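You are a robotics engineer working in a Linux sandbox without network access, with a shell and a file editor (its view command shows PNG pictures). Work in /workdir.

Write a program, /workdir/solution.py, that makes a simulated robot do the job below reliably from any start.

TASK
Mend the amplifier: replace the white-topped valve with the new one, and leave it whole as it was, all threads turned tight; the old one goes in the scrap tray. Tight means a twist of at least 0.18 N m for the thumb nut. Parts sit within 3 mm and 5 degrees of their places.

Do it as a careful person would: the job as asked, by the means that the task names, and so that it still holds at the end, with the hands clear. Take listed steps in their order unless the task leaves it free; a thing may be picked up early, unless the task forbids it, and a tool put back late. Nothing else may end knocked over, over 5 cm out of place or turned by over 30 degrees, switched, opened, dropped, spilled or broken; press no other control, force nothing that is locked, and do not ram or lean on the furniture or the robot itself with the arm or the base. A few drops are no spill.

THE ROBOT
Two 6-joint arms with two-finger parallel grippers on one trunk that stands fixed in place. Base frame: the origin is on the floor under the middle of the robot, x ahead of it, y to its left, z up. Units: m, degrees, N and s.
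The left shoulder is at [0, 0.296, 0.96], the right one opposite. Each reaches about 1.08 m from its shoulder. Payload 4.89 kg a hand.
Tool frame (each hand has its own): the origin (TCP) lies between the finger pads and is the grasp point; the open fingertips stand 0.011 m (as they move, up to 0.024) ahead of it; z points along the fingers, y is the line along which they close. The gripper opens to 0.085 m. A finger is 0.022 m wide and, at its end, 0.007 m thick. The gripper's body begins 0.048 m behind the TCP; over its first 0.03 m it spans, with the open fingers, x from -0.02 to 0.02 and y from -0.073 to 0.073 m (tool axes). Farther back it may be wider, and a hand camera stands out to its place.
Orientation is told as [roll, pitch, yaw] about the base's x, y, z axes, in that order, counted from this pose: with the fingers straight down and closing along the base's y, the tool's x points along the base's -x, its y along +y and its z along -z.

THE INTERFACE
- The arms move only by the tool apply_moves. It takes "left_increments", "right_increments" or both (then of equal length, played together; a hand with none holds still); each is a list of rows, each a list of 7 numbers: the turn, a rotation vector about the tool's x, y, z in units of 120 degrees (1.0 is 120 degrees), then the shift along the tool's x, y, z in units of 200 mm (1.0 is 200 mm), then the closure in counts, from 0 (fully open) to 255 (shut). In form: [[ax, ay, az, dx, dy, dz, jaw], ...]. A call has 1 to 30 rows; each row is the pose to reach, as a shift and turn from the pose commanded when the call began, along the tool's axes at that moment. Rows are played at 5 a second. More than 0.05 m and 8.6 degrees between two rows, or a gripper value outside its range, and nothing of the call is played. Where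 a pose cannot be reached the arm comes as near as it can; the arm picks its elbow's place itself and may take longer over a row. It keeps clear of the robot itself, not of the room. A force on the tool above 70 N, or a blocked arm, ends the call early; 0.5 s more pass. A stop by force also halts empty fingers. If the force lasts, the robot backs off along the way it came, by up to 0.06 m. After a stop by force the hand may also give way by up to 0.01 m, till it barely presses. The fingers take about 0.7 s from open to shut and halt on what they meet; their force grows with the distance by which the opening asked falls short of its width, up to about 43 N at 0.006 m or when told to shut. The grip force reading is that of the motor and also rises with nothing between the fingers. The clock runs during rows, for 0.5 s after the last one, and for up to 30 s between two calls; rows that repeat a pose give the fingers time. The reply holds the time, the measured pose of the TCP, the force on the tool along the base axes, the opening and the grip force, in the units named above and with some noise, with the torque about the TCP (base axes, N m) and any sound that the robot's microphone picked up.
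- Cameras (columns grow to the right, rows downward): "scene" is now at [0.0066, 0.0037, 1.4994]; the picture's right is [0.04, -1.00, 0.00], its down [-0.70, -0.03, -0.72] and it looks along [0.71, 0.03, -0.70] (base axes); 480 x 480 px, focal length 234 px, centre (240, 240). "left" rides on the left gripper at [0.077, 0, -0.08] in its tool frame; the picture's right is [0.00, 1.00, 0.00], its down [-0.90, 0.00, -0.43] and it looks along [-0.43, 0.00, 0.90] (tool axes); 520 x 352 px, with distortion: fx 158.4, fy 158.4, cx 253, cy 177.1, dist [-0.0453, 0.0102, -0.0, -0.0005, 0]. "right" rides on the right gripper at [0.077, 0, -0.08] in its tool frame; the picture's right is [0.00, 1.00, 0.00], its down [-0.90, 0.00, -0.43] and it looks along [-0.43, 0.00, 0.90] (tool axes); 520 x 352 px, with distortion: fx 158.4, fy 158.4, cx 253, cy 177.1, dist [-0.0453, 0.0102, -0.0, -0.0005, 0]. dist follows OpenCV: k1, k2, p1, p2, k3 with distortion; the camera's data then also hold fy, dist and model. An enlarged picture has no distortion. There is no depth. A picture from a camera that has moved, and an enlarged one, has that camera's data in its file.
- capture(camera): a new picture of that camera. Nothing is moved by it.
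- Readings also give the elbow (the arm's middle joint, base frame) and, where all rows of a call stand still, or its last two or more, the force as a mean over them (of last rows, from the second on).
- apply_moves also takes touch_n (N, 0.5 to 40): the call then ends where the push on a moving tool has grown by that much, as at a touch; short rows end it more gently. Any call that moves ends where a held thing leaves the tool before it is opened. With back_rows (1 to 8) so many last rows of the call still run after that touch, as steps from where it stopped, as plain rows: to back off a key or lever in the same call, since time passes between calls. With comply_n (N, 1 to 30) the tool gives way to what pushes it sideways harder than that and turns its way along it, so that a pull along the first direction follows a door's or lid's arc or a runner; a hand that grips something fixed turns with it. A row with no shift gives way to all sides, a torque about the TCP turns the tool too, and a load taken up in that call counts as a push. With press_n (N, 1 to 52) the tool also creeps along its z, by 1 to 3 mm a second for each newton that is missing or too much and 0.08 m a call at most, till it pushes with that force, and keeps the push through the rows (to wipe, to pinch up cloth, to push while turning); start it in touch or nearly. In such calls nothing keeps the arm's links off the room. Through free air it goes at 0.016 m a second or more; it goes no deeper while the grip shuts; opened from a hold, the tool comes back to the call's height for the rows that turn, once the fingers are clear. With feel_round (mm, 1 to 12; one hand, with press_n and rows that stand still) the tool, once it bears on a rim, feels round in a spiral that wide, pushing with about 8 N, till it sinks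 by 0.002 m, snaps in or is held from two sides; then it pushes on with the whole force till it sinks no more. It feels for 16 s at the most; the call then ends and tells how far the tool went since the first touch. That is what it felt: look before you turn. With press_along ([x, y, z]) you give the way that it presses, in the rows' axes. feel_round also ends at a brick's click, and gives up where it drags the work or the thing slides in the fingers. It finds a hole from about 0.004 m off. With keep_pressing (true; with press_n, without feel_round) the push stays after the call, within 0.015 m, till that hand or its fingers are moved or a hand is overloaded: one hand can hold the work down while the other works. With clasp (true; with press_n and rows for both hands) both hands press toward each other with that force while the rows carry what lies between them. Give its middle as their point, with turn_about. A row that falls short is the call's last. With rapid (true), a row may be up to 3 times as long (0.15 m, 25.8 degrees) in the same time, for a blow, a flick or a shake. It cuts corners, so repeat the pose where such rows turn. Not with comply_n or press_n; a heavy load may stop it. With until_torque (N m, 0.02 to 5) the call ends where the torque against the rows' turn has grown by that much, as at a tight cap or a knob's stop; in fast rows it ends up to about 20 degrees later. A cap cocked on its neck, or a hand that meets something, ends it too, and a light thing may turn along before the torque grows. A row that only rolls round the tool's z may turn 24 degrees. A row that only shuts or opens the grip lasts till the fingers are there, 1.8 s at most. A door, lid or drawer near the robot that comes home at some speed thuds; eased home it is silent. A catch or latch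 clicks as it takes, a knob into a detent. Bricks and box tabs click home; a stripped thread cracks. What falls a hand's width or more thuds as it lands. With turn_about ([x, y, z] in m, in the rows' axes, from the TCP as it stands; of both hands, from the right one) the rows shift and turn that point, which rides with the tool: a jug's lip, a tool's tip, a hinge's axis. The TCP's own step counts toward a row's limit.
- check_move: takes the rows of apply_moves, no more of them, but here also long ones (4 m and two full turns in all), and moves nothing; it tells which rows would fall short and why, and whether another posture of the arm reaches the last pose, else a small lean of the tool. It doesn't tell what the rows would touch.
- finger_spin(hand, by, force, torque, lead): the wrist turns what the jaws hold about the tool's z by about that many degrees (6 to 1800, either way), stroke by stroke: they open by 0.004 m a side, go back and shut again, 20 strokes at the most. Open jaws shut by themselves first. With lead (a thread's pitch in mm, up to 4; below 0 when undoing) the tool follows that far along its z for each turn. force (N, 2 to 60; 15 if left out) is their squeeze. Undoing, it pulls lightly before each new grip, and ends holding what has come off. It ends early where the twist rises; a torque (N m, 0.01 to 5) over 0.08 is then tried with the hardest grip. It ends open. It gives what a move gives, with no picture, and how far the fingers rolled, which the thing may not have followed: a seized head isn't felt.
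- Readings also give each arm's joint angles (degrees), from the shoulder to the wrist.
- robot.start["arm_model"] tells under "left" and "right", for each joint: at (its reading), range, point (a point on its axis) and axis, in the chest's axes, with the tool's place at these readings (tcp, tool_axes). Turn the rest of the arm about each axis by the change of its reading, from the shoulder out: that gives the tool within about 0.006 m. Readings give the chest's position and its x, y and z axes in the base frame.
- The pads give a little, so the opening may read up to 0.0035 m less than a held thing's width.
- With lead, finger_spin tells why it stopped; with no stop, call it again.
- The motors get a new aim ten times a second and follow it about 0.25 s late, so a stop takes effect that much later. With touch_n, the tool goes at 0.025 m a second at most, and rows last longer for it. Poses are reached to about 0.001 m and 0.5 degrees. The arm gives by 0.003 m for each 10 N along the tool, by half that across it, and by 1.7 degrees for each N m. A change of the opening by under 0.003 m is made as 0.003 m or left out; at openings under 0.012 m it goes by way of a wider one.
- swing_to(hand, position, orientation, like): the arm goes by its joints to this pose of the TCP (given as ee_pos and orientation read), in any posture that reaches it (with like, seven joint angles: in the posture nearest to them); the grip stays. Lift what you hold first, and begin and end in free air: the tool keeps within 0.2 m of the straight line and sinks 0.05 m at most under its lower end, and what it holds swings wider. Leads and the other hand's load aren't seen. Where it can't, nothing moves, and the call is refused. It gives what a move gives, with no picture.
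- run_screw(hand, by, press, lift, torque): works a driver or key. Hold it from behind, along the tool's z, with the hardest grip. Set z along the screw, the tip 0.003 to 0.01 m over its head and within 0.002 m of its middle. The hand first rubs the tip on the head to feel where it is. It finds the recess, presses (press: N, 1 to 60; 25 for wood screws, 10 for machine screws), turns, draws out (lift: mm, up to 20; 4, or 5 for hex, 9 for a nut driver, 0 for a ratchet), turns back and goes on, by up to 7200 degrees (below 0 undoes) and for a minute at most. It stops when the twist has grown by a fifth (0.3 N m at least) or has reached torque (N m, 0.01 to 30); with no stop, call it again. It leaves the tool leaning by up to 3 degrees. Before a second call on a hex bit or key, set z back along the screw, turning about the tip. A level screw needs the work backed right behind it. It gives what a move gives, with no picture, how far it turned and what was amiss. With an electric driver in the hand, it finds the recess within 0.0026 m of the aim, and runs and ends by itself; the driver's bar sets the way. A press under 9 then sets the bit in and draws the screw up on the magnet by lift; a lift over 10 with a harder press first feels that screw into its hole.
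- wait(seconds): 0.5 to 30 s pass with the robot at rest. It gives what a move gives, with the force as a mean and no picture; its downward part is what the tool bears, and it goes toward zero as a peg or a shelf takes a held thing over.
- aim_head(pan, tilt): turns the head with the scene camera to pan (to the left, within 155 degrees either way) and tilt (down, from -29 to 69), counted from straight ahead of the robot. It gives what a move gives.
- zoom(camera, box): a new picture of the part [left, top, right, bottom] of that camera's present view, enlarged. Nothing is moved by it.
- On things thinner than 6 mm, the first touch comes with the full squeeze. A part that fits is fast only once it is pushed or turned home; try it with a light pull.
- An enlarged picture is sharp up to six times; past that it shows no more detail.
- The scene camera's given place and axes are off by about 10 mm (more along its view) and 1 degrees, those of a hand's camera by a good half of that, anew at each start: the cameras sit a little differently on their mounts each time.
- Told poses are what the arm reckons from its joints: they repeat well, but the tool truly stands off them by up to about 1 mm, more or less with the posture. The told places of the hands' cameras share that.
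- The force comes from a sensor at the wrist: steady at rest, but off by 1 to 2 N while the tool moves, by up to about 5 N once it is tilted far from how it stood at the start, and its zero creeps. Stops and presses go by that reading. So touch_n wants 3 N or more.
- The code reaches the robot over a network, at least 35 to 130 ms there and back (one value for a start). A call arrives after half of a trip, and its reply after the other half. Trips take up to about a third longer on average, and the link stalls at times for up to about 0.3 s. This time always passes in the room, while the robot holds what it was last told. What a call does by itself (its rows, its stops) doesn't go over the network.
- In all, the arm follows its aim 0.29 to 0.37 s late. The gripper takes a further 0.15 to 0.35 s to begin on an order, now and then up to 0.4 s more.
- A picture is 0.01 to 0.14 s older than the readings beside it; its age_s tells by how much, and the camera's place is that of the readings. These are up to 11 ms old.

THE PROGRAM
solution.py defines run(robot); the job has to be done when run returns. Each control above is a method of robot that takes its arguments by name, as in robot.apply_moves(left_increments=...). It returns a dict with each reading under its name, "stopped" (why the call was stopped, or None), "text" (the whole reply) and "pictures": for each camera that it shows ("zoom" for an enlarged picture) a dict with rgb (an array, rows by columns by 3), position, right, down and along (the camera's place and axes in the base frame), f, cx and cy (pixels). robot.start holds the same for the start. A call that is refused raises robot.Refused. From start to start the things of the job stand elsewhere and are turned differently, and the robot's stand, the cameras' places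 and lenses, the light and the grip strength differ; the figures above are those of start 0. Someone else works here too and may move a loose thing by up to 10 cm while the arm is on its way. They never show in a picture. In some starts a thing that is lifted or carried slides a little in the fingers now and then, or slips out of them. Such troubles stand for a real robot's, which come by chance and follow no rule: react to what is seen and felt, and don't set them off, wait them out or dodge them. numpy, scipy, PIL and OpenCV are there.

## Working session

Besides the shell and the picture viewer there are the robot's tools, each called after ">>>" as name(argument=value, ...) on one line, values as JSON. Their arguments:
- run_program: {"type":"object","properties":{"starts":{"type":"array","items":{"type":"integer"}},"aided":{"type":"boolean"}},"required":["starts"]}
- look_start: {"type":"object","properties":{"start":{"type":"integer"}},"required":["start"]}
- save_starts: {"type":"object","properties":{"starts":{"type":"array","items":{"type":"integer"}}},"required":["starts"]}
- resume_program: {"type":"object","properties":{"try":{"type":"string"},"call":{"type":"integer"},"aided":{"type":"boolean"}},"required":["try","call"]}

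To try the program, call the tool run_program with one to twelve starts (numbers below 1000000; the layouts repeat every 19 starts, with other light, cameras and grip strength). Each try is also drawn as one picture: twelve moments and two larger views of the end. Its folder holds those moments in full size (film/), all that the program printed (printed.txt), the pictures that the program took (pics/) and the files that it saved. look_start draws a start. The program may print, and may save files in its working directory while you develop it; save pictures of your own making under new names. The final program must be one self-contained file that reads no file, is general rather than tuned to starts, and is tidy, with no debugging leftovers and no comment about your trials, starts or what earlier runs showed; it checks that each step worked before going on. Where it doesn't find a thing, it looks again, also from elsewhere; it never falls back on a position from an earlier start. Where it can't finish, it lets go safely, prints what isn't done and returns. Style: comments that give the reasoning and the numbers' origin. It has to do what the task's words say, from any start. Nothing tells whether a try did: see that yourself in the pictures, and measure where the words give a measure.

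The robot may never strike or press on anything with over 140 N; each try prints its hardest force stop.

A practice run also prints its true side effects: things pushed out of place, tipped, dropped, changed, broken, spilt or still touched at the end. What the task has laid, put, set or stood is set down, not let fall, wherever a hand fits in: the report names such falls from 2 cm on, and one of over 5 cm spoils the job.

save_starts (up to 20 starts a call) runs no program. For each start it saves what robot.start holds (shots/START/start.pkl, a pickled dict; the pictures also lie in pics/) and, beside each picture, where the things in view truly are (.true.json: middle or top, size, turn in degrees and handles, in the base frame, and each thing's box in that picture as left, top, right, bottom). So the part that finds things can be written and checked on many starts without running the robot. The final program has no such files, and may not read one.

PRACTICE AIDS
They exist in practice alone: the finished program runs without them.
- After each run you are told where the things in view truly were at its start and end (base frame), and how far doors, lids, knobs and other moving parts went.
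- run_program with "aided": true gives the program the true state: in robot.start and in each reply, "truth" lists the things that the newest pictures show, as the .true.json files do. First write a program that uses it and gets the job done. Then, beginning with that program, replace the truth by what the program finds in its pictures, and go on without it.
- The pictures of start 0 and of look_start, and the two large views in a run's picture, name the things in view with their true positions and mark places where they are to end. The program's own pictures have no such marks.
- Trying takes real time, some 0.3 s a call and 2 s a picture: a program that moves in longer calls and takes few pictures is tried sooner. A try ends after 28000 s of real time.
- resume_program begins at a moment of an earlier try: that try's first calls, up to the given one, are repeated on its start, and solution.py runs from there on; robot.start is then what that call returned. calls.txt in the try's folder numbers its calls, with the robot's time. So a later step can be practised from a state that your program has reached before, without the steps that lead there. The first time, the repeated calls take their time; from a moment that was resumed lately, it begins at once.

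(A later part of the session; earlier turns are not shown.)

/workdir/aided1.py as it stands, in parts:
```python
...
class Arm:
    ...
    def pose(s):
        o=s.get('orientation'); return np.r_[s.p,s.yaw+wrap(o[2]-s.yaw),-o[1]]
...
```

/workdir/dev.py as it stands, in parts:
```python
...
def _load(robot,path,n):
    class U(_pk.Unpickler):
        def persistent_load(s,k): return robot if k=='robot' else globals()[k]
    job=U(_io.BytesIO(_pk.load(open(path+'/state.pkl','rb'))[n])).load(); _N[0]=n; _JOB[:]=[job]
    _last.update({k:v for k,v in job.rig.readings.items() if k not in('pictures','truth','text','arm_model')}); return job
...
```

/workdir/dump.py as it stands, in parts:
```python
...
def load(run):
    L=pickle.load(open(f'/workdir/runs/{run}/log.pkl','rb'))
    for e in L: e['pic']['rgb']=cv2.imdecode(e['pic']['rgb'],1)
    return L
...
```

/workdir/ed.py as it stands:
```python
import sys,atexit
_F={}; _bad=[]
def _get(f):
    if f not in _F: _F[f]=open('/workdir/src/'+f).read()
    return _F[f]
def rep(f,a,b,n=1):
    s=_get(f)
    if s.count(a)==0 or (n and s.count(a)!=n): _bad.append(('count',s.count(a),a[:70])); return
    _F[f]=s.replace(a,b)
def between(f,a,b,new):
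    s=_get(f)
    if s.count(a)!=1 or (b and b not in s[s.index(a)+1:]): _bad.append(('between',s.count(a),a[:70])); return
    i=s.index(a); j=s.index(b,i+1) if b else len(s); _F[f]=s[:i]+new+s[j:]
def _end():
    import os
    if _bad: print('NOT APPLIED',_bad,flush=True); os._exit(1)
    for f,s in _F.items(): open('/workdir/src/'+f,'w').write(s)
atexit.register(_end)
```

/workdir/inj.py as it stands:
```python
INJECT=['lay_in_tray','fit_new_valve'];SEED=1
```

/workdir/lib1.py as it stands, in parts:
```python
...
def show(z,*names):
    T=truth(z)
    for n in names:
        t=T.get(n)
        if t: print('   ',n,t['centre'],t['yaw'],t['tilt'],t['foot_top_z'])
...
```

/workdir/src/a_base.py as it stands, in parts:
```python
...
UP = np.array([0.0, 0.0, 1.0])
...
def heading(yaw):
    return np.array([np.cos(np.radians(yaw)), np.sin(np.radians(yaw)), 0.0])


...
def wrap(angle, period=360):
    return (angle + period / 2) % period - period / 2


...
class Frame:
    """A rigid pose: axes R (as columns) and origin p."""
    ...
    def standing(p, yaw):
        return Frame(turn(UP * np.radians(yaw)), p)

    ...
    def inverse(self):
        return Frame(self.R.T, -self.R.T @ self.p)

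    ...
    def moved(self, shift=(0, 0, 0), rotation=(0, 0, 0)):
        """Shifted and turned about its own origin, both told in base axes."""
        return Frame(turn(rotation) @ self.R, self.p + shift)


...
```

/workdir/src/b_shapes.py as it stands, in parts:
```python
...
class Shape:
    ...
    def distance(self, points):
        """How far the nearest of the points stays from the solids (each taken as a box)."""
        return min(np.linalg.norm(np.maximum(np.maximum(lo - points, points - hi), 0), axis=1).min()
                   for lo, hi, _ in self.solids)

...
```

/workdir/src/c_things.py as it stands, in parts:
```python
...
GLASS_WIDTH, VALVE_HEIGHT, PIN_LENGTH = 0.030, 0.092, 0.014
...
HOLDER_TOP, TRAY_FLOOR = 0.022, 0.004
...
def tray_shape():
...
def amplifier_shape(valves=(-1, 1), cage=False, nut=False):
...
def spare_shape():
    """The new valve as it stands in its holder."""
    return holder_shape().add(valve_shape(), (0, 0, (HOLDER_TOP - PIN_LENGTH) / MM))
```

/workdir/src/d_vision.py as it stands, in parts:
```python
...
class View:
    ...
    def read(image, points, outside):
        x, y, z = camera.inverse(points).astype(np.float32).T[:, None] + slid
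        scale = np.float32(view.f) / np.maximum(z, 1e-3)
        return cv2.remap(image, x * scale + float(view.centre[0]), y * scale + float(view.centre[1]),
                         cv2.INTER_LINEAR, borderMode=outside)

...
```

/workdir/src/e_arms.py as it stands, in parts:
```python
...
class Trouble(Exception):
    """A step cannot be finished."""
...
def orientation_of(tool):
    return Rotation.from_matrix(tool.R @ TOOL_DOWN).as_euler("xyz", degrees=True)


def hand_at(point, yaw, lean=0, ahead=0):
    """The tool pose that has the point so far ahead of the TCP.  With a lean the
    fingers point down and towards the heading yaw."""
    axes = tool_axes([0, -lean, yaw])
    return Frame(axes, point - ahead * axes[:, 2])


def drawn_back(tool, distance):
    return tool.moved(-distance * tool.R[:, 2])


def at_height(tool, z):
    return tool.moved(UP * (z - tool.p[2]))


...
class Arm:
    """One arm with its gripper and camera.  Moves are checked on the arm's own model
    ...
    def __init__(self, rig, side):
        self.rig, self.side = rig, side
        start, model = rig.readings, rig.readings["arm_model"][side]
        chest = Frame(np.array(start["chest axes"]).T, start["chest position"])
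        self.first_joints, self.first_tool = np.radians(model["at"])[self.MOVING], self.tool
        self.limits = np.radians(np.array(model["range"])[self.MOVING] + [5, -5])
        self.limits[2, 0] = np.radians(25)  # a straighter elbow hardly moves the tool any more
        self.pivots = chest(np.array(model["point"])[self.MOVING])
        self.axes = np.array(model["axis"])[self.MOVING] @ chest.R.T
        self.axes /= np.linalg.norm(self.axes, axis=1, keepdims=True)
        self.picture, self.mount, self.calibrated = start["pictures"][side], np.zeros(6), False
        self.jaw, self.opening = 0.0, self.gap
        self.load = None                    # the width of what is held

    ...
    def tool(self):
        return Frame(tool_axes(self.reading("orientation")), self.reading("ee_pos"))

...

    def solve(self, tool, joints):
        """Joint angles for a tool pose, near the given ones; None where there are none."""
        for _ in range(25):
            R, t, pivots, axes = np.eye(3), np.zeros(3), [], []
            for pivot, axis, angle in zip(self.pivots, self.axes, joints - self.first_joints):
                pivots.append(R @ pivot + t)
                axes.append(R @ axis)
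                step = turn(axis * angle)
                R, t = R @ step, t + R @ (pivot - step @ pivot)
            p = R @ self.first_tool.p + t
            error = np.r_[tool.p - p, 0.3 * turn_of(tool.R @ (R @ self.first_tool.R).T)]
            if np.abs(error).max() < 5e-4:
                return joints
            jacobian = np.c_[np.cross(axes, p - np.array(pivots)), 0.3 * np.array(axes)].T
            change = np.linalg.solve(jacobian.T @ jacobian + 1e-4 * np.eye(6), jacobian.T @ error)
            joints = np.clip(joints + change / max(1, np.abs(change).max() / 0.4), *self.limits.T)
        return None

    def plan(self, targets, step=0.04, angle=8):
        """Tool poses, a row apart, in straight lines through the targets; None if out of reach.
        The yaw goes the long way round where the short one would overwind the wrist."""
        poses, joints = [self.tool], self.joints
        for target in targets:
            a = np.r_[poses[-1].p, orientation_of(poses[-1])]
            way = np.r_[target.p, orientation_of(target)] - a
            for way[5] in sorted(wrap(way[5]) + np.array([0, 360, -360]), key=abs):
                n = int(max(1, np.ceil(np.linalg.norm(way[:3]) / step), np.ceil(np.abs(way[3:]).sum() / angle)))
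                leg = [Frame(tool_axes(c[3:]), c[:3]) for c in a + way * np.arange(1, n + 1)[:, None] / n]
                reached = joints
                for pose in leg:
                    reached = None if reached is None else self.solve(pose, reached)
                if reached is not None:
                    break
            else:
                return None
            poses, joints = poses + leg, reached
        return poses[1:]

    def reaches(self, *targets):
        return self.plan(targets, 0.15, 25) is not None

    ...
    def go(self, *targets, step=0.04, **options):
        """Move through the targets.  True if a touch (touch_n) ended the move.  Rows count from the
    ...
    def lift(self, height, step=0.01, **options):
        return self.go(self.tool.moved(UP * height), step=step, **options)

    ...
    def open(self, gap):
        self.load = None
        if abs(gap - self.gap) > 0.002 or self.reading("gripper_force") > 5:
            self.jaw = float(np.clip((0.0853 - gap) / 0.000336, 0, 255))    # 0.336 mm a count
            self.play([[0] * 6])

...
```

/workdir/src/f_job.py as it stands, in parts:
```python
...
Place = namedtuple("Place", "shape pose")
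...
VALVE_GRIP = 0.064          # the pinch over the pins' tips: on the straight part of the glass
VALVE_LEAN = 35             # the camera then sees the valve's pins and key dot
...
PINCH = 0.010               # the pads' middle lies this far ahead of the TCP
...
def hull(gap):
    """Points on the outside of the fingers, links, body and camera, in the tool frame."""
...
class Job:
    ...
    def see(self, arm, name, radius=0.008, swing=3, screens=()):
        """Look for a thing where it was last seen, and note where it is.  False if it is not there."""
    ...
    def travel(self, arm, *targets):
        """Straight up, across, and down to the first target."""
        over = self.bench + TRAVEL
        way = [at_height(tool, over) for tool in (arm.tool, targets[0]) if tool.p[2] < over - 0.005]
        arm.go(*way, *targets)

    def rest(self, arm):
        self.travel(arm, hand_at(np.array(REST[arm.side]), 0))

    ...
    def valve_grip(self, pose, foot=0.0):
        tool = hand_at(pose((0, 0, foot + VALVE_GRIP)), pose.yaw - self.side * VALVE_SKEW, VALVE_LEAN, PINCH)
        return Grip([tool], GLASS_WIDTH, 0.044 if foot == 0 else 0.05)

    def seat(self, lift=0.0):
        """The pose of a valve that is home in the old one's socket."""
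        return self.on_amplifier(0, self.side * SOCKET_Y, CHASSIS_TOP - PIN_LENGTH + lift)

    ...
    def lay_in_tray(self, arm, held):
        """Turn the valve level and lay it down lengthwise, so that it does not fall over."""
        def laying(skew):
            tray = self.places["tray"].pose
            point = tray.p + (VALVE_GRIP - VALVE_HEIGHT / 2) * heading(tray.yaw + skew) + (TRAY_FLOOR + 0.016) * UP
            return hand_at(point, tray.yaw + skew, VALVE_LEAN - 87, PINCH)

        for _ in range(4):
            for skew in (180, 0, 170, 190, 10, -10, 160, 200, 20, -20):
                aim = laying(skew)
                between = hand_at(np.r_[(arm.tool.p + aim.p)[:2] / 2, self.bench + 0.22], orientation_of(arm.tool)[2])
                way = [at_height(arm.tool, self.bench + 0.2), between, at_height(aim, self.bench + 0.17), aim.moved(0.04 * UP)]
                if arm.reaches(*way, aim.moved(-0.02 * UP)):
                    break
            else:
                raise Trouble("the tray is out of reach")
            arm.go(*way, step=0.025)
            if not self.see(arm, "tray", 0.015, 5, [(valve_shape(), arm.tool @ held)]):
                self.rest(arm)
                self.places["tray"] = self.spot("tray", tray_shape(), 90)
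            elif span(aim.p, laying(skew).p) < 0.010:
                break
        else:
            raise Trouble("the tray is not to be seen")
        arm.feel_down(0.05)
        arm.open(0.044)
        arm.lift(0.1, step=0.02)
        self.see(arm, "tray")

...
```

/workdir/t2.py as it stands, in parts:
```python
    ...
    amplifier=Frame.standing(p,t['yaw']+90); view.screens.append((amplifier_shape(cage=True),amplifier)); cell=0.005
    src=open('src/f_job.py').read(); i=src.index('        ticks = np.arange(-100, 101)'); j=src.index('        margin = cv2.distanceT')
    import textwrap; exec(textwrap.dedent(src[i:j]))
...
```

```bash
cd /workdir && cat > exb.py <<'E'
def _run(robot):
    import os
    run_,n=RES
    job=_load(robot,'/workdir/runs/'+run_,n)
E
ls runs/042_start27/film/ | tail -4; python3 - <<'E'
import cv2,glob,numpy as np
ims=[]
for r in('27','29','30'):
    f=sorted(glob.glob(f'/workdir/runs/042_start{r}/film/*'))[-1]; im=cv2.imread(f); print(f,im.shape); ims.append(cv2.resize(im,(560,int(560*im.shape[0]/im.shape[1]))))
cv2.imwrite('/workdir/v/a.png',np.hstack(ims))
E
python3 show.py 042_start27 all 2>/dev/null | tail -22 | cut -c1-190
```

```text
08_148s.png
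09_179s.png
10_211s.png
11_243s.png
/workdir/runs/042_start27/film/11_243s.png (400, 640, 3)
/workdir/runs/042_start29/film/11_317s.png (400, 640, 3)
/workdir/runs/042_start30/film/11_254s.png (400, 640, 3)
138 194.6 scrap_old_valve/pick/see LOC l r0.008 s=0.70 d[-0.5 -0.0 0.3] 0.1 tilt0.0 white-to err[1.3 -1.1 -0.6] 0.6 tt0
139 195.8 pick l n1 [675.5 13.6 962.3] [0.2 -35.0 -26.4] F[1.3 2.7 0.5] Tz-0.2 g44.4/0   
140 197.1 pick l n1 [675.3 13.3 962.4] [0.1 -35.0 -26.4] F[1.4 2.4 0.2] Tz-0.21 g29.3/27   
141 200.2 scrap_old_valve l n12 [675.4 13.4 996.0] [0.1 -35.0 -26.4] F[1.3 2.5 -0.6] Tz-0.2 g29.3/28   ['heard: pop']
142 207.2 lay_in_tray l n30 [743.6 253.3 1036.8] [0.0 35.5 102.1] F[3.8 1.5 0.1] Tz-0.32 g29.3/27   
143 210.9 lay_in_tray l n15 [758.9 298.5 916.5] [-0.4 51.9 163.3] F[1.3 2.3 -0.2] Tz-0.25 g29.3/27   
145 210.9 scrap_old_valve/lay_in_tray/see LOC l r0.015 s=0.79 d[1.4 3.4 -3.5] 0.2 tilt0.0 scrap err[4.4 0.7 -3.0] -0.4 tt0
146 216.4 lay_in_tray l n26 [759.4 298.5 877.4] [-0.4 51.9 163.4] F[1.4 3.4 0.9] Tz-0.32 g29.3/27 {'touch_n': 3.5} STOP 
147 217.9 lay_in_tray l n1 [759.4 298.4 877.4] [-0.4 51.9 163.3] F[0.7 3.4 0.1] Tz-0.32 g44.0/0   
148 219.6 lay_in_tray l n5 [758.7 298.9 976.9] [-0.4 51.9 163.4] F[0.5 3.5 -1.1] Tz-0.34 g44.0/0   
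150 219.6 scrap_old_valve/lay_in_tray/see LOC l r0.008 s=0.65 d[-2.3 0.1 -1.1] 0.3 tilt0.0 scrap err[2.1 0.8 -4.1] -0.1 tt0
151 219.6 NOTE STATE 115 fit_new_valve
152 220.8 pick l n1 [758.6 298.8 977.2] [-0.4 51.9 163.3] F[0.7 3.8 -1.0] Tz-0.38 g50.0/0   
153 227.5 pick/approach/travel l n30 [672.7 185.2 1060.0] [0.1 -19.5 24.1] F[-1.2 1.8 -0.7] Tz-0.07 g50.0/0   
154 229.8 pick/approach/travel l n8 [654.0 158.7 980.2] [-0.3 -34.8 -6.5] F[-0.2 2.5 0.9] Tz-0.17 g50.0/0   
156 229.8 fit_new_valve/pick/watch/see LOC l r0.015 s=0.65 d[-1.3 1.1 -1.2] 0.0 tilt0.0 new valv err[0.5 -0.2 -8.1] -0.7 tt0
157 230.9 pick l n1 [658.4 160.0 970.6] [-0.2 -35.2 -6.5] F[-0.5 3.0 0.6] Tz-0.19 g50.0/0   
158 233.6 pick l n10 [686.9 157.0 930.1] [0.4 -35.2 -6.8] F[-0.6 2.9 0.1] Tz-0.18 g50.0/0 {'touch_n': 5}  
160 233.6 fit_new_valve/pick/see LOC l r0.008 s=0.66 d[-0.0 0.1 -0.2] 0.1 tilt0.0 new valv err[0.5 -0.0 -8.3] -0.5 tt0
161 235.8 pick l n1 [686.7 157.0 930.1] [0.4 -35.2 -6.8] F[-0.7 2.9 0.0] Tz-0.19 g29.3/27   
162 237.7 fit_new_valve l n6 [687.0 156.9 955.7] [0.4 -35.2 -6.8] F[-0.5 2.9 -1.0] Tz-0.2 g29.3/28   
163 242.8 fit_new_valve l n17 [676.4 31.9 999.7] [-0.3 -34.8 -26.8] F[1.1 3.2 0.4] Tz-0.23 g21.1/0   
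```

View /workdir/v/a.png

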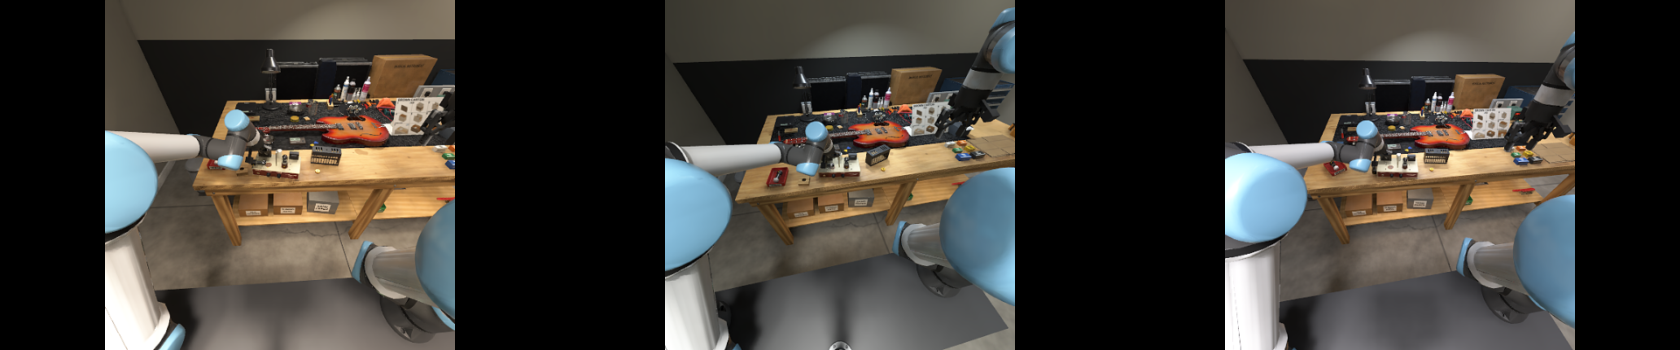

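```bash
cd /workdir && echo "INJECT=[];SEED=1" > inj.py; python3 build.py inj.py dev.py; cat > summ.py <<'E'
exec(open('/workdir/show.py').read().split("if __name__")[0])
for d in sorted(glob.glob(f'/workdir/runs/{sys.argv[1]}*')):
    try: L=pickle.load(open(d+'/log.pkl','rb'))
    except Exception as e: print(d,'no log'); continue
    sl=[(e['t'],e['tag'].split('/')[0],e['tag'].split('/')[-1]) for e in L if e['kind']=='move' and 'left the tool' in str(e['stopped'])]
    ih=[(e['tag'].split('/')[0][:9],round(1000*np.linalg.norm(e['p']-e['guess'][1]))) for e in L if e['kind']=='inhand' and (not e['ok'] or np.linalg.norm(e['p']-e['guess'][1])>0.004)]
    fd=[e['text'].split()[-1] for e in L if e['kind']=='note' and 'find' in e['text']]
    F=max(np.abs(e['read'][e['hand']+'_ft_force']).max() for e in L if e['kind']=='move')
    print(d.split('/')[-1],L[-1]['t'],'slips',sl,'slid',ih,'finds',fd,'Fmax',F)
E
```

```text
1800 lines
```

>>> run_program(starts=[31,32,33,34,35,36,37,38], aided=true)

```text
start 31: the program ran to its end; ended at 470 s after 235 calls; force stops 0; side effects: none; picture: runs/043_start31/film.png
truly, at the start (base frame, m): guitar amplifier middle [0.45, -0.125, 0.926], turned -89.0 degrees; valve cage middle [0.429, -0.125, 0.948], turned -89.0 degrees; brown output valve middle [0.43, -0.168, 0.934], turned -89.0 degrees; new valve middle [0.493, 0.102, 0.904], turned -116.0 degrees; thumb nut middle [0.429, -0.125, 0.998], turned -89.0 degrees; white-topped valve middle [0.428, -0.082, 0.937], turned -89.0 degrees; scrap top [0.5, 0.325, 0.854], turned -98.0 degrees; guitar pick middle [0.659, -0.225, 0.857], turned -70.0 degrees; guitar pick middle [0.689, -0.256, 0.857], turned -30.0 degrees; guitar tuner middle [0.7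, -0.13, 0.865], turned -90.0 degrees; valve holder middle [0.493, 0.102, 0.861], turned -116.0 degrees
truly, at the end (base frame, m): guitar amplifier middle [0.45, -0.125, 0.926], turned -89.0 degrees; valve cage middle [0.429, -0.125, 0.948], turned -89.0 degrees; brown output valve middle [0.43, -0.168, 0.934], turned -89.0 degrees; new valve middle [0.428, -0.082, 0.937], turned -89.0 degrees; thumb nut middle [0.429, -0.125, 0.998], turned -102.0 degrees; white-topped valve middle [0.503, 0.325, 0.87], turned -98.0 degrees; scrap top [0.5, 0.325, 0.854], turned -98.0 degrees; scrap tray middle [0.5, 0.325, 0.865], turned -98.0 degrees
truly, parts that move: tuner power key slides from 0 (shut) to 2 (open) mm: -0 at the start, -0 to -0 on the way, -0 at the end; a string tuning key turns from -3600 (shut) to 1080 (open) degrees: 0 at the start, 0 to 0 on the way, 0 at the end; d string tuning key turns from -3600 (shut) to 1080 (open) degrees: 0 at the start, 0 to 0 on the way, 0 at the end
281.1 put_cage_back/seat_cage/carry_cage ['stopped in row 5 (right hand): the held thing left the tool; the commanded ']
The amplifier is mended.
time 470.3

start 32: the program ran to its end; ended at 422 s after 215 calls; force stops 0; side effects: none; picture: runs/043_start32/film.png
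truly, at the start (base frame, m): guitar amplifier middle [0.551, -0.242, 0.926], turned -93.0 degrees; valve cage middle [0.53, -0.241, 0.948], turned -93.0 degrees; brown output valve middle [0.527, -0.284, 0.934], turned -93.0 degrees; new valve middle [0.601, 0.086, 0.904], turned -115.0 degrees; thumb nut middle [0.53, -0.241, 0.998], turned -93.0 degrees; white-topped valve middle [0.532, -0.198, 0.937], turned -93.0 degrees; scrap top [0.584, 0.251, 0.854], turned -76.0 degrees; valve holder middle [0.601, 0.086, 0.861], turned -115.0 degrees
truly, at the end (base frame, m): guitar amplifier middle [0.551, -0.242, 0.926], turned -93.0 degrees; valve cage middle [0.529, -0.241, 0.948], turned -93.0 degrees; brown output valve middle [0.527, -0.284, 0.934], turned -93.0 degrees; new valve middle [0.531, -0.198, 0.937], turned -93.0 degrees; thumb nut middle [0.53, -0.241, 0.998], turned -150.0 degrees; white-topped valve middle [0.594, 0.252, 0.87], turned 105.0 degrees; scrap top [0.584, 0.251, 0.854], turned -76.0 degrees; scrap tray middle [0.584, 0.251, 0.865], turned -76.0 degrees
truly, parts that move: tuner power key slides from 0 (shut) to 2 (open) mm: -0 at the start, -0 to -0 on the way, -0 at the end; low e string tuning key turns from -3600 (shut) to 1080 (open) degrees: 0 at the start, 0 to 0 on the way, 0 at the end; a string tuning key turns from -3600 (shut) to 1080 (open) degrees: 0 at the start, 0 to 0 on the way, 0 at the end; d string tuning key turns from -3600 (shut) to 1080 (open) degrees: 0 at the start, 0 to 0 on the way, 0 at the end
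The amplifier is mended.
time 422.2

start 33: the program ran to its end; ended at 451 s after 218 calls; force stops 0; side effects: none; picture: runs/043_start33/film.png
truly, at the start (base frame, m): guitar amplifier middle [0.67, -0.139, 0.926], turned -105.0 degrees; valve cage middle [0.65, -0.134, 0.948], turned -105.0 degrees; brown output valve middle [0.639, -0.175, 0.934], turned -105.0 degrees; new valve middle [0.7, 0.148, 0.904], turned -67.0 degrees; thumb nut middle [0.65, -0.134, 0.998], turned -105.0 degrees; white-topped valve middle [0.661, -0.092, 0.937], turned -105.0 degrees; scrap top [0.702, 0.31, 0.854], turned -107.0 degrees; valve holder middle [0.7, 0.148, 0.861], turned -67.0 degrees
truly, at the end (base frame, m): guitar amplifier middle [0.67, -0.139, 0.926], turned -105.0 degrees; valve cage middle [0.65, -0.135, 0.948], turned -105.0 degrees; brown output valve middle [0.639, -0.175, 0.934], turned -105.0 degrees; new valve middle [0.661, -0.092, 0.937], turned -105.0 degrees; thumb nut middle [0.65, -0.134, 0.998], turned -107.0 degrees; white-topped valve middle [0.694, 0.309, 0.87], turned 72.0 degrees; scrap top [0.702, 0.31, 0.854], turned -107.0 degrees
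truly, parts that move: tuner power key slides from 0 (shut) to 2 (open) mm: -0 at the start, -0 to -0 on the way, -0 at the end; low e string tuning key turns from -3600 (shut) to 1080 (open) degrees: 0 at the start, 0 to 0 on the way, 0 at the end; a string tuning key turns from -3600 (shut) to 1080 (open) degrees: 0 at the start, 0 to 0 on the way, 0 at the end; d string tuning key turns from -3600 (shut) to 1080 (open) degrees: 0 at the start, 0 to 0 on the way, 0 at the end
The amplifier is mended.
time 450.7

start 34: the program ran to its end; ended at 535 s after 271 calls; force stops 0; side effects: none; picture: runs/043_start34/film.png
truly, at the start (base frame, m): guitar amplifier middle [0.711, -0.137, 0.926], turned -103.0 degrees; valve cage middle [0.691, -0.133, 0.948], turned -103.0 degrees; brown output valve middle [0.681, -0.175, 0.934], turned -103.0 degrees; new valve middle [0.739, 0.084, 0.904], turned -89.0 degrees; thumb nut middle [0.691, -0.133, 0.998], turned -103.0 degrees; white-topped valve middle [0.7, -0.091, 0.937], turned -103.0 degrees; scrap top [0.698, 0.21, 0.854], turned -86.0 degrees
truly, at the end (base frame, m): guitar amplifier middle [0.711, -0.137, 0.926], turned -103.0 degrees; valve cage middle [0.692, -0.133, 0.948], turned 77.0 degrees; brown output valve middle [0.681, -0.175, 0.934], turned -103.0 degrees; new valve middle [0.7, -0.091, 0.937], turned -103.0 degrees; thumb nut middle [0.691, -0.133, 0.998], turned -117.0 degrees; white-topped valve middle [0.693, 0.205, 0.87], turned 93.0 degrees; scrap top [0.698, 0.21, 0.854], turned -86.0 degrees
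truly, parts that move: tuner power key slides from 0 (shut) to 2 (open) mm: -0 at the start, -0 to -0 on the way, -0 at the end; low e string tuning key turns from -3600 (shut) to 1080 (open) degrees: 0 at the start, 0 to 0 on the way, 0 at the end; a string tuning key turns from -3600 (shut) to 1080 (open) degrees: 0 at the start, 0 to 0 on the way, 0 at the end; d string tuning key turns from -3600 (shut) to 1080 (open) degrees: 0 at the start, 0 to 0 on the way, 0 at the end
279.3 put_cage_back/seat_cage/carry_cage ['stopped in row 6 (right hand): the held thing left the tool; the commanded ']
315.2 put_cage_back/seat_cage/park_cage/carry_cage/carry ['stopped in row 4 (right hand): the held thing left the tool; the commanded ']
The amplifier is mended.
time 534.6

start 35: the program ran to its end; ended at 426 s after 222 calls; force stops 0; side effects: none; picture: runs/043_start35/film.png
truly, at the start (base frame, m): guitar amplifier middle [0.726, -0.029, 0.926], turned -73.0 degrees; valve cage middle [0.706, -0.035, 0.948], turned -73.0 degrees; brown output valve middle [0.718, -0.076, 0.934], turned -73.0 degrees; new valve middle [0.767, 0.179, 0.904], turned -58.0 degrees; thumb nut middle [0.706, -0.035, 0.998], turned -73.0 degrees; white-topped valve middle [0.694, 0.006, 0.937], turned -73.0 degrees; scrap top [0.737, 0.405, 0.854], turned -108.0 degrees
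truly, at the end (base frame, m): guitar amplifier middle [0.726, -0.029, 0.926], turned -73.0 degrees; valve cage middle [0.706, -0.035, 0.948], turned -73.0 degrees; brown output valve middle [0.718, -0.076, 0.934], turned -73.0 degrees; new valve middle [0.694, 0.006, 0.937], turned -73.0 degrees; thumb nut middle [0.706, -0.035, 0.998], turned -94.0 degrees; white-topped valve middle [0.738, 0.404, 0.87], turned 71.0 degrees; scrap top [0.737, 0.404, 0.854], turned -108.0 degrees
truly, parts that move: low e string tuning key turns from -3600 (shut) to 1080 (open) degrees: 0 at the start, 0 to 0 on the way, 0 at the end; a string tuning key turns from -3600 (shut) to 1080 (open) degrees: 0 at the start, 0 to 0 on the way, 0 at the end; d string tuning key turns from -3600 (shut) to 1080 (open) degrees: 0 at the start, 0 to 0 on the way, 0 at the end; tuner power key slides from 0 (shut) to 2 (open) mm: -0 at the start, -0 to -0 on the way, -0 at the end
The amplifier is mended.
time 425.9

start 36: the program ran to its end; ended at 449 s after 222 calls; force stops 0; side effects: none; picture: runs/043_start36/film.png
truly, at the start (base frame, m): guitar amplifier middle [0.704, -0.223, 0.926], turned -98.0 degrees; valve cage middle [0.683, -0.22, 0.948], turned -98.0 degrees; brown output valve middle [0.677, -0.263, 0.934], turned -98.0 degrees; new valve middle [0.773, -0.027, 0.904], turned -111.0 degrees; thumb nut middle [0.683, -0.22, 0.998], turned -98.0 degrees; white-topped valve middle [0.689, -0.178, 0.937], turned -98.0 degrees; scrap top [0.669, 0.232, 0.854], turned -71.0 degrees
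truly, at the end (base frame, m): guitar amplifier middle [0.703, -0.223, 0.926], turned -98.0 degrees; valve cage middle [0.683, -0.22, 0.948], turned -99.0 degrees; brown output valve middle [0.677, -0.263, 0.934], turned -98.0 degrees; new valve middle [0.688, -0.178, 0.937], turned -98.0 degrees; thumb nut middle [0.683, -0.22, 0.998], turned 76.0 degrees; white-topped valve middle [0.673, 0.235, 0.87], turned 109.0 degrees; scrap top [0.669, 0.232, 0.854], turned -71.0 degrees
truly, parts that move: tuner power key slides from 0 (shut) to 2 (open) mm: -0 at the start, -0 to -0 on the way, -0 at the end; a string tuning key turns from -3600 (shut) to 1080 (open) degrees: 0 at the start, 0 to 0 on the way, 0 at the end; low e string tuning key turns from -3600 (shut) to 1080 (open) degrees: 0 at the start, 0 to 0 on the way, 0 at the end; d string tuning key turns from -3600 (shut) to 1080 (open) degrees: 0 at the start, 0 to 0 on the way, 0 at the end
The amplifier is mended.
time 448.6

start 37: the program ran to its end; ended at 434 s after 219 calls; force stops 0; side effects: none; picture: runs/043_start37/film.png
truly, at the start (base frame, m): guitar amplifier middle [0.496, -0.204, 0.926], turned -75.0 degrees; valve cage middle [0.475, -0.209, 0.948], turned -75.0 degrees; brown output valve middle [0.486, -0.251, 0.934], turned -75.0 degrees; new valve middle [0.403, 0.058, 0.904], turned -82.0 degrees; thumb nut middle [0.475, -0.209, 0.998], turned -75.0 degrees; white-topped valve middle [0.464, -0.167, 0.937], turned -75.0 degrees; scrap top [0.546, 0.202, 0.854], turned -86.0 degrees; valve holder middle [0.403, 0.058, 0.861], turned -82.0 degrees; guitar pick middle [0.659, -0.325, 0.857], turned -70.0 degrees; guitar pick middle [0.69, -0.356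, 0.857], turned -30.0 degrees; scrap tray middle [0.546, 0.202, 0.865], turned -86.0 degrees; tuner power key middle [0.686, -0.265, 0.875], slid to -0.0 (shut 0.0, open 0.002); guitar tuner middle [0.7, -0.23, 0.865], turned -90.0 degrees; electric guitar middle [0.826, -0.378, 0.883], turned -90.0 degrees
truly, at the end (base frame, m): guitar amplifier middle [0.496, -0.204, 0.926], turned -75.0 degrees; valve cage middle [0.475, -0.21, 0.948], turned -75.0 degrees; brown output valve middle [0.486, -0.251, 0.934], turned -75.0 degrees; new valve middle [0.464, -0.167, 0.937], turned -75.0 degrees; thumb nut middle [0.475, -0.209, 0.998], turned -96.0 degrees; white-topped valve middle [0.549, 0.204, 0.87], turned 92.0 degrees; scrap top [0.546, 0.202, 0.854], turned -86.0 degrees; scrap tray middle [0.546, 0.202, 0.865], turned -86.0 degrees
truly, parts that move: tuner power key slides from 0 (shut) to 2 (open) mm: -0 at the start, -0 to -0 on the way, -0 at the end; a string tuning key turns from -3600 (shut) to 1080 (open) degrees: 0 at the start, 0 to 0 on the way, 0 at the end; d string tuning key turns from -3600 (shut) to 1080 (open) degrees: 0 at the start, 0 to 0 on the way, 0 at the end; low e string tuning key turns from -3600 (shut) to 1080 (open) degrees: 0 at the start, 0 to 0 on the way, 0 at the end
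The amplifier is mended.
time 434.3

start 38: the program ran to its end; ended at 205 s after 109 calls; force stops 0; side effects: va failed is still touched; picture: runs/043_start38/film.png
truly, at the start (base frame, m): guitar amplifier middle [0.753, -0.169, 0.926], turned -87.0 degrees; valve cage middle [0.732, -0.17, 0.948], turned -87.0 degrees; brown output valve middle [0.734, -0.213, 0.934], turned -87.0 degrees; new valve middle [0.702, 0.025, 0.904], turned -98.0 degrees; thumb nut middle [0.732, -0.17, 0.998], turned -87.0 degrees; white-topped valve middle [0.73, -0.127, 0.937], turned -87.0 degrees; scrap top [0.781, 0.16, 0.854], turned -71.0 degrees
truly, at the end (base frame, m): guitar amplifier middle [0.753, -0.169, 0.926], turned -87.0 degrees; valve cage middle [0.748, -0.449, 0.893], turned -87.0 degrees; brown output valve middle [0.734, -0.212, 0.934], turned -87.0 degrees; new valve middle [0.702, 0.025, 0.904], turned -98.0 degrees; thumb nut middle [0.665, -0.392, 0.857], turned 160.0 degrees; white-topped valve middle [0.731, -0.127, 0.971], turned -87.0 degrees; scrap top [0.781, 0.16, 0.854], turned -71.0 degrees; valve holder middle [0.702, 0.025, 0.861], turned -98.0 degrees; offcut dish middle [0.955, -0.08, 0.871], turned -90.0 degrees; guitar tuner middle [0.95, -0.28, 0.865], turned -90.0 degrees; scrap tray middle [0.781, 0.16, 0.865], turned -71.0 degrees; guitar pick middle [0.909, -0.376, 0.857], turned -70.0 degrees; d string tuning key middle [1.019, 0.019, 0.872], turned to 0.0 degrees (shut -3600.0, open 1080.0); fret wire box middle [0.99, 0.13, 0.863], turned -93.0 degrees
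truly, parts that move: a string tuning key turns from -3600 (shut) to 1080 (open) degrees: 0 at the start, 0 to 0 on the way, 0 at the end; d string tuning key turns from -3600 (shut) to 1080 (open) degrees: 0 at the start, 0 to 0 on the way, 0 at the end; tuner power key slides from 0 (shut) to 2 (open) mm: -0 at the start, -0 to -0 on the way, -0 at the end; low e string tuning key turns from -3600 (shut) to 1080 (open) degrees: 0 at the start, 0 to 0 on the way, 0 at the end
Stopped, because the tray is out of reach. Not done: put the white-topped valve in the tray; fit the new valve; put the cage back; put the nut back and tighten it.
time 205.2
```

```bash
cd /workdir && python3 summ.py 04[123]; grep -h "left the tool" runs/0[0-3]*/printed.txt | cut -c1-90 | head -20
```

```text
041_start25 491.4 slips [] slid [] finds ['find_cage'] Fmax 23.4
041_start26 540.3 slips [(166.8, 'take_off_cage', 'carry_cage'), (355.8, 'put_cage_back', 'carry')] slid [] finds ['find_cage', 'find_cage', 'find_cage'] Fmax 23.1
041_start28 388.1 slips [] slid [('fit_new_v', 5)] finds ['find_cage', 'find_cage'] Fmax 23.8
042_start27 242.8 slips [] slid [] finds [] Fmax 3.8
042_start29 316.8 slips [(163.8, 'take_off_cage', 'carry_cage')] slid [] finds ['find_cage', 'find_cage'] Fmax 4.3
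042_start30 253.7 slips [] slid [] finds [] Fmax 3.6
043_start31 470.3 slips [(281.1, 'put_cage_back', 'carry_cage')] slid [] finds ['find_cage'] Fmax 23.0
043_start32 422.2 slips [] slid [('fit_new_v', 7)] finds [] Fmax 22.5
043_start33 450.7 slips [] slid [] finds [] Fmax 23.6
043_start34 534.6 slips [(279.3, 'put_cage_back', 'carry_cage'), (315.2, 'put_cage_back', 'carry')] slid [('fit_new_v', 4), ('put_cage_', 0)] finds ['find_cage', 'find_cage'] Fmax 22.7
043_start35 425.9 slips [] slid [] finds [] Fmax 23.1
043_start36 448.6 slips [] slid [] finds [] Fmax 24.2
043_start37 434.3 slips [] slid [] finds [] Fmax 23.2
043_start38 205.2 slips [] slid [] finds [] Fmax 5.4
STOPPED stopped in row 10 (right hand): the held thing left the tool; the commanded pose i
  >> ['heard: thud', 'stopped in row 5 (right hand): the held thing left the tool; the com
  >> ['stopped in row 6 (right hand): the held thing left the tool; the commanded pose is 
125.4 take_off_nut/carry_nut_away ['stopped in row 2 (right hand): the held thing left the
127.2 take_off_nut/carry_nut_away ['heard: thud', 'stopped in row 21 (right hand): the hel
163.3 take_off_cage/carry ['stopped in row 8 (right hand): the held thing left the tool; t
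131.8 take_off_nut/park_nut/carry ['stopped in row 12 (right hand): the held thing left th
190.8 pick ['stopped in row 1 (right hand): the held thing left the tool; the commanded ']
201.8 pick ['stopped in row 1 (right hand): the held thing left the tool; the commanded ']
165.6 park_nut/carry_nut/carry ['stopped in row 27 (right hand): the held thing left the t
166.9 take_off_cage/carry ['heard: thud', 'stopped in row 25 (right hand): the held thing 
180.0 take_off_cage/find_cage ['stopped in row 1 (right hand): the held thing left the too
```

```bash
cd /workdir && cat > mock.py <<'E'
exec(open('/workdir/show.py').read().split("if __name__")[0])
import json
class FakeRobot:
    Refused=Exception
    def __init__(s,start): s.start=start
def _go(self,*targets,step=0.04,**o):
    poses=self.plan(targets,0.1,20)
    if poses is None: raise Trouble(f'no reach {np.round(targets[-1].p,2)} {orientation_of(targets[-1]).round()}')
    j=self.joints
    for p in poses: j=self.solve(p,j)
    r=self.rig.readings; a=np.array(r[self.side+'_joint angles'],float); a[self.MOVING]=np.degrees(j)
    r[self.side+'_joint angles']=a; r[self.side+'_ee_pos']=poses[-1].p; r[self.side+'_orientation']=orientation_of(poses[-1]); return False
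Arm.go=_go
def mock(k):
    st=pickle.load(open(f'/workdir/shots/{k}/start.pkl','rb')); job=Job(FakeRobot(st)); T={}
    for f in glob.glob(f'/workdir/shots/{k}/**/*.true.json',recursive=True):
        d=json.load(open(f)); d=d if isinstance(d,list) else d.get('things',d)
        for t in d: T[t['name']]=t
    c=T['valve cage']; job.places['amplifier']=Place(amplifier_shape(cage=True,nut=True),Frame.standing([*c['centre'][:2],.85],c['yaw']+90))
    t=T['scrap']; job.places['tray']=Place(tray_shape(),Frame.standing([*t['top'][:2],.85],t['yaw']+90))
    t=T['new valve']; job.places['new valve']=Place(spare_shape(),Frame.standing([*t['centre'][:2],.85],t['yaw']+90))
    job.side=1; job.T=T
    for a in(job.rig.left,job.rig.right): job.rest(a)
    return job
E
cat > t1.py <<'E'
exec(open('mock.py').read())
for k in(0,6,11,16,12,4):
    job=mock(k); arm=job.valve_hand; g=job.valve_grip(job.seat()).tools[0]; job.travel(arm,drawn_back(g,0.06),g); arm.lift(0.034)
    tray=job.places['tray'].pose; print(k,tray.p,round(tray.yaw),np.degrees(arm.joints).round())
    for lean in(-52,-40):
        s=''
        for skew in range(-180,180,15):
            aim=hand_at(tray.p+0.018*heading(tray.yaw+skew)+0.02*UP,tray.yaw+skew,lean,PINCH)
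            between = hand_at(np.r_[(arm.tool.p + aim.p)[:2] / 2, job.bench + 0.22], orientation_of(arm.tool)[2])
            way = [at_height(arm.tool, job.bench + 0.2), between, at_height(aim, job.bench + 0.17), aim.moved(0.04 * UP),aim.moved(-0.02*UP)]
            n=max([0]+[i for i in range(1,6) if arm.reaches(*way[:i])]); s+=str(n)
        print('  ',lean,s)
E
python3 t1.py
```

```text
0 [0.781 0.16  0.85 ] 19 [ 34.  41.  70. 144. 102.  18.]
   -52 222222222222222222555522
   -40 552222222222222255555525
6 [0.761 0.17  0.85 ] -11 [ 34.  41.  70. 141. 107.  27.]
   -52 255222222222222222555555
   -40 255552222222222255555555
11 [0.821 0.272 0.85 ] 33 [ 28.  34.  82. 151.  92.   3.]
   -52 552222222222222225555225
   -40 555222222222222255555525
16 [0.737 0.405 0.85 ] -18 [ 29.  28.  91. 150. 107.  26.]
   -52 552555555522222225555555
   -40 552555555552222255555555
12 [0.5   0.325 0.85 ] -8 [ 49.  13. 112. 155. 109.  30.]
   -52 325555555555555555555543
   -40 525555555555555555555555
4 [0.283 0.646 0.85 ] 55 [ -6.   2. 127. 162. 101.  17.]
   -52 223355555555555555555442
   -40 323455555555555555555443
```

```bash
cd /workdir && cat > p1.py <<'E'
from ed import *
f='f_job.py'
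between(f,'''        def laying(skew):''','''            arm.go(*way, step=0.025)
            if not self.see(arm, "tray"''','''        def laying(slope, skew):
            tray, sine, cosine = self.places["tray"].pose, np.sin(np.radians(slope)), np.cos(np.radians(slope))
            rise = max(0.016 * cosine + (VALVE_GRIP - PIN_LENGTH) * sine, VALVE_GRIP * sine)    # on its base or its pins
            point = tray.p + (VALVE_GRIP - VALVE_HEIGHT / 2) * cosine * heading(tray.yaw + skew) + (TRAY_FLOOR + rise) * UP
            return hand_at(point, tray.yaw + skew, VALVE_LEAN - 90 + slope, PINCH)

        # A far tray is reached only with the valve sloping or askew; at 90 degrees it is stood on its pins.
        ways = [(slope, end + skew) for slope in (3, 15, 27, 90) for skew in (0, 10, -10, 20, -20, 30, -30) for end in (180, 0)]
        for _ in range(4):
            for slope, skew in ways:
                aim = laying(slope, skew)
                between = hand_at(np.r_[(arm.tool.p + aim.p)[:2] / 2, self.bench + 0.22], orientation_of(arm.tool)[2])
                way = [at_height(arm.tool, self.bench + 0.2), between, at_height(aim, self.bench + 0.17), aim.moved(0.04 * UP)]
                if arm.reaches(*way, aim.moved(-0.02 * UP)):
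                    break
            else:
                raise Trouble("the tray is out of reach")
''')
rep(f,'''laying(skew).p''','''laying(slope, skew).p''')
E
python3 p1.py; cat > t1.py <<'E'
exec(open('mock.py').read())
rng=np.random.default_rng(0)
for k in range(19):
  s=''
  for d in((0,0),(0.08,0),(0.06,0.06),(0,0.09),(-0.07,0)):
    job=mock(k); arm=job.valve_hand; g=job.valve_grip(job.seat()).tools[0]; job.travel(arm,drawn_back(g,0.06),g); arm.lift(0.034)
    job.places['tray']=Place(tray_shape(),job.places['tray'].pose.moved((*d,0))); job.see=lambda *a,**k:True
    out=[]
    arm.feel_down=lambda d:out.append(arm.tool.moved(-0.04*UP)); arm.open=lambda g:None
    try:
        job.lay_in_tray(arm,Frame(np.eye(3),(0,0,0))); o=orientation_of(out[0]); tray=job.places['tray']
        s+=f" {55-o[1]:.0f}/{wrap(o[2]-tray.pose.yaw):.0f}/{1000*tray.shape.distance(tray.pose.inverse(out[0](hull(0.044)))):.0f}"
    except Trouble as e: s+=' X'+str(e)[:30]
  print(k,s)
E
python3 t1.py
```

```text
0  15/-180/10 Xthe tray is out of reach 27/-180/15 3/-180/0 3/-180/0
1  3/-180/0 3/-170/0 3/-170/0 3/0/0 3/-180/0
2  3/-180/0 3/-180/0 3/-180/0 3/-180/0 3/-180/0
3  3/-180/0 3/-180/0 3/-170/0 3/-170/0 3/-180/0
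4  3/0/0 3/0/0 3/0/0 3/0/0 3/0/0
5  3/-180/0 3/-180/0 3/-180/0 3/0/0 3/-180/0
6  3/170/0 15/170/6 3/170/0 3/170/0 3/170/0
7  3/-180/0 15/-180/10 3/-180/0 3/-180/0 3/-180/0
8  3/170/0 3/170/0 3/170/0 3/-180/0 3/170/0
9  3/-180/0 3/-180/0 3/-180/0 3/-180/0 3/-180/0
10  3/170/0 3/170/0 3/170/0 3/170/0 3/0/0
11  3/-180/0 90/0/27 Xno reach [0.86 0.32 0.92] [    3/-180/0 3/-180/0
12  3/-0/0 3/-180/0 3/-180/0 3/-0/0 3/-0/0
13  3/-180/0 3/-180/0 3/-180/0 3/0/0 3/-180/0
14  3/-180/0 3/-180/0 3/-180/0 3/-180/0 3/-180/0
15  3/-180/0 3/-170/0 3/-170/0 3/-170/0 3/-180/0
16  3/-180/0 3/-180/0 3/-180/0 3/-180/0 3/-180/0
17  3/-180/0 3/-180/0 3/-180/0 3/-180/0 3/-180/0
18  3/-180/0 3/-180/0 3/0/0 3/0/0 3/-180/0
```

```bash
cd /workdir && cat > p1.py <<'E'
from ed import *
f='f_job.py'
rep(f,'''                between = hand_at(np.r_[(arm.tool.p + aim.p)[:2] / 2, self.bench + 0.22], orientation_of(arm.tool)[2])
                way = [at_height(arm.tool, self.bench + 0.2), between, at_height(aim, self.bench + 0.17), aim.moved(0.04 * UP)]
''','''                between = hand_at(np.r_[(arm.tool.p + aim.p)[:2] / 2, self.bench + 0.2], orientation_of(arm.tool)[2], slope / 3)
                way = [at_height(arm.tool, self.bench + 0.19), between, at_height(aim, self.bench + 0.17), aim.moved(0.04 * UP)]
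''')
g='e_arms.py'
rep(g,'''    def solve(self, tool, joints):
        """Joint angles for a tool pose, near the given ones; None where there are none."""
''','''    def solve(self, tool, joints, spare=0):
        """Joint angles for a tool pose, near the given ones and so many degrees off the limits; or None."""
        low, high = (self.limits + np.radians([spare, -spare])).T
''')
rep(g,'''*self.limits.T)''','''low, high)''')
rep(g,'''    def plan(self, targets, step=0.04, angle=8):''','''    def plan(self, targets, step=0.04, angle=8, spare=0):''')
rep(g,'''self.solve(pose, reached)''','''self.solve(pose, reached, spare)''')
rep(g,'''        return self.plan(targets, 0.15, 25) is not None''','''        """A quick check in long steps; 2 degrees are spared for the poses between them."""
        return self.plan(targets, 0.15, 25, spare=2) is not None''')
rep(g,'''np.array(model["range"])[self.MOVING] + [5, -5])''','''np.array(model["range"])[self.MOVING] + [3, -3])''')
rep(g,'''np.radians(25)  # a straighter''','''np.radians(22)  # a straighter''')
E
python3 p1.py; python3 t1.py | awk 'NR==1||NR==7||NR==12||/X/'
```

```text
0  3/-180/0 27/170/11 15/-180/10 3/-180/0 3/-180/0
6  3/170/0 3/170/0 3/170/0 3/170/0 3/170/0
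11  3/-180/0 15/160/3 3/-180/0 3/-180/0 3/-180/0
```

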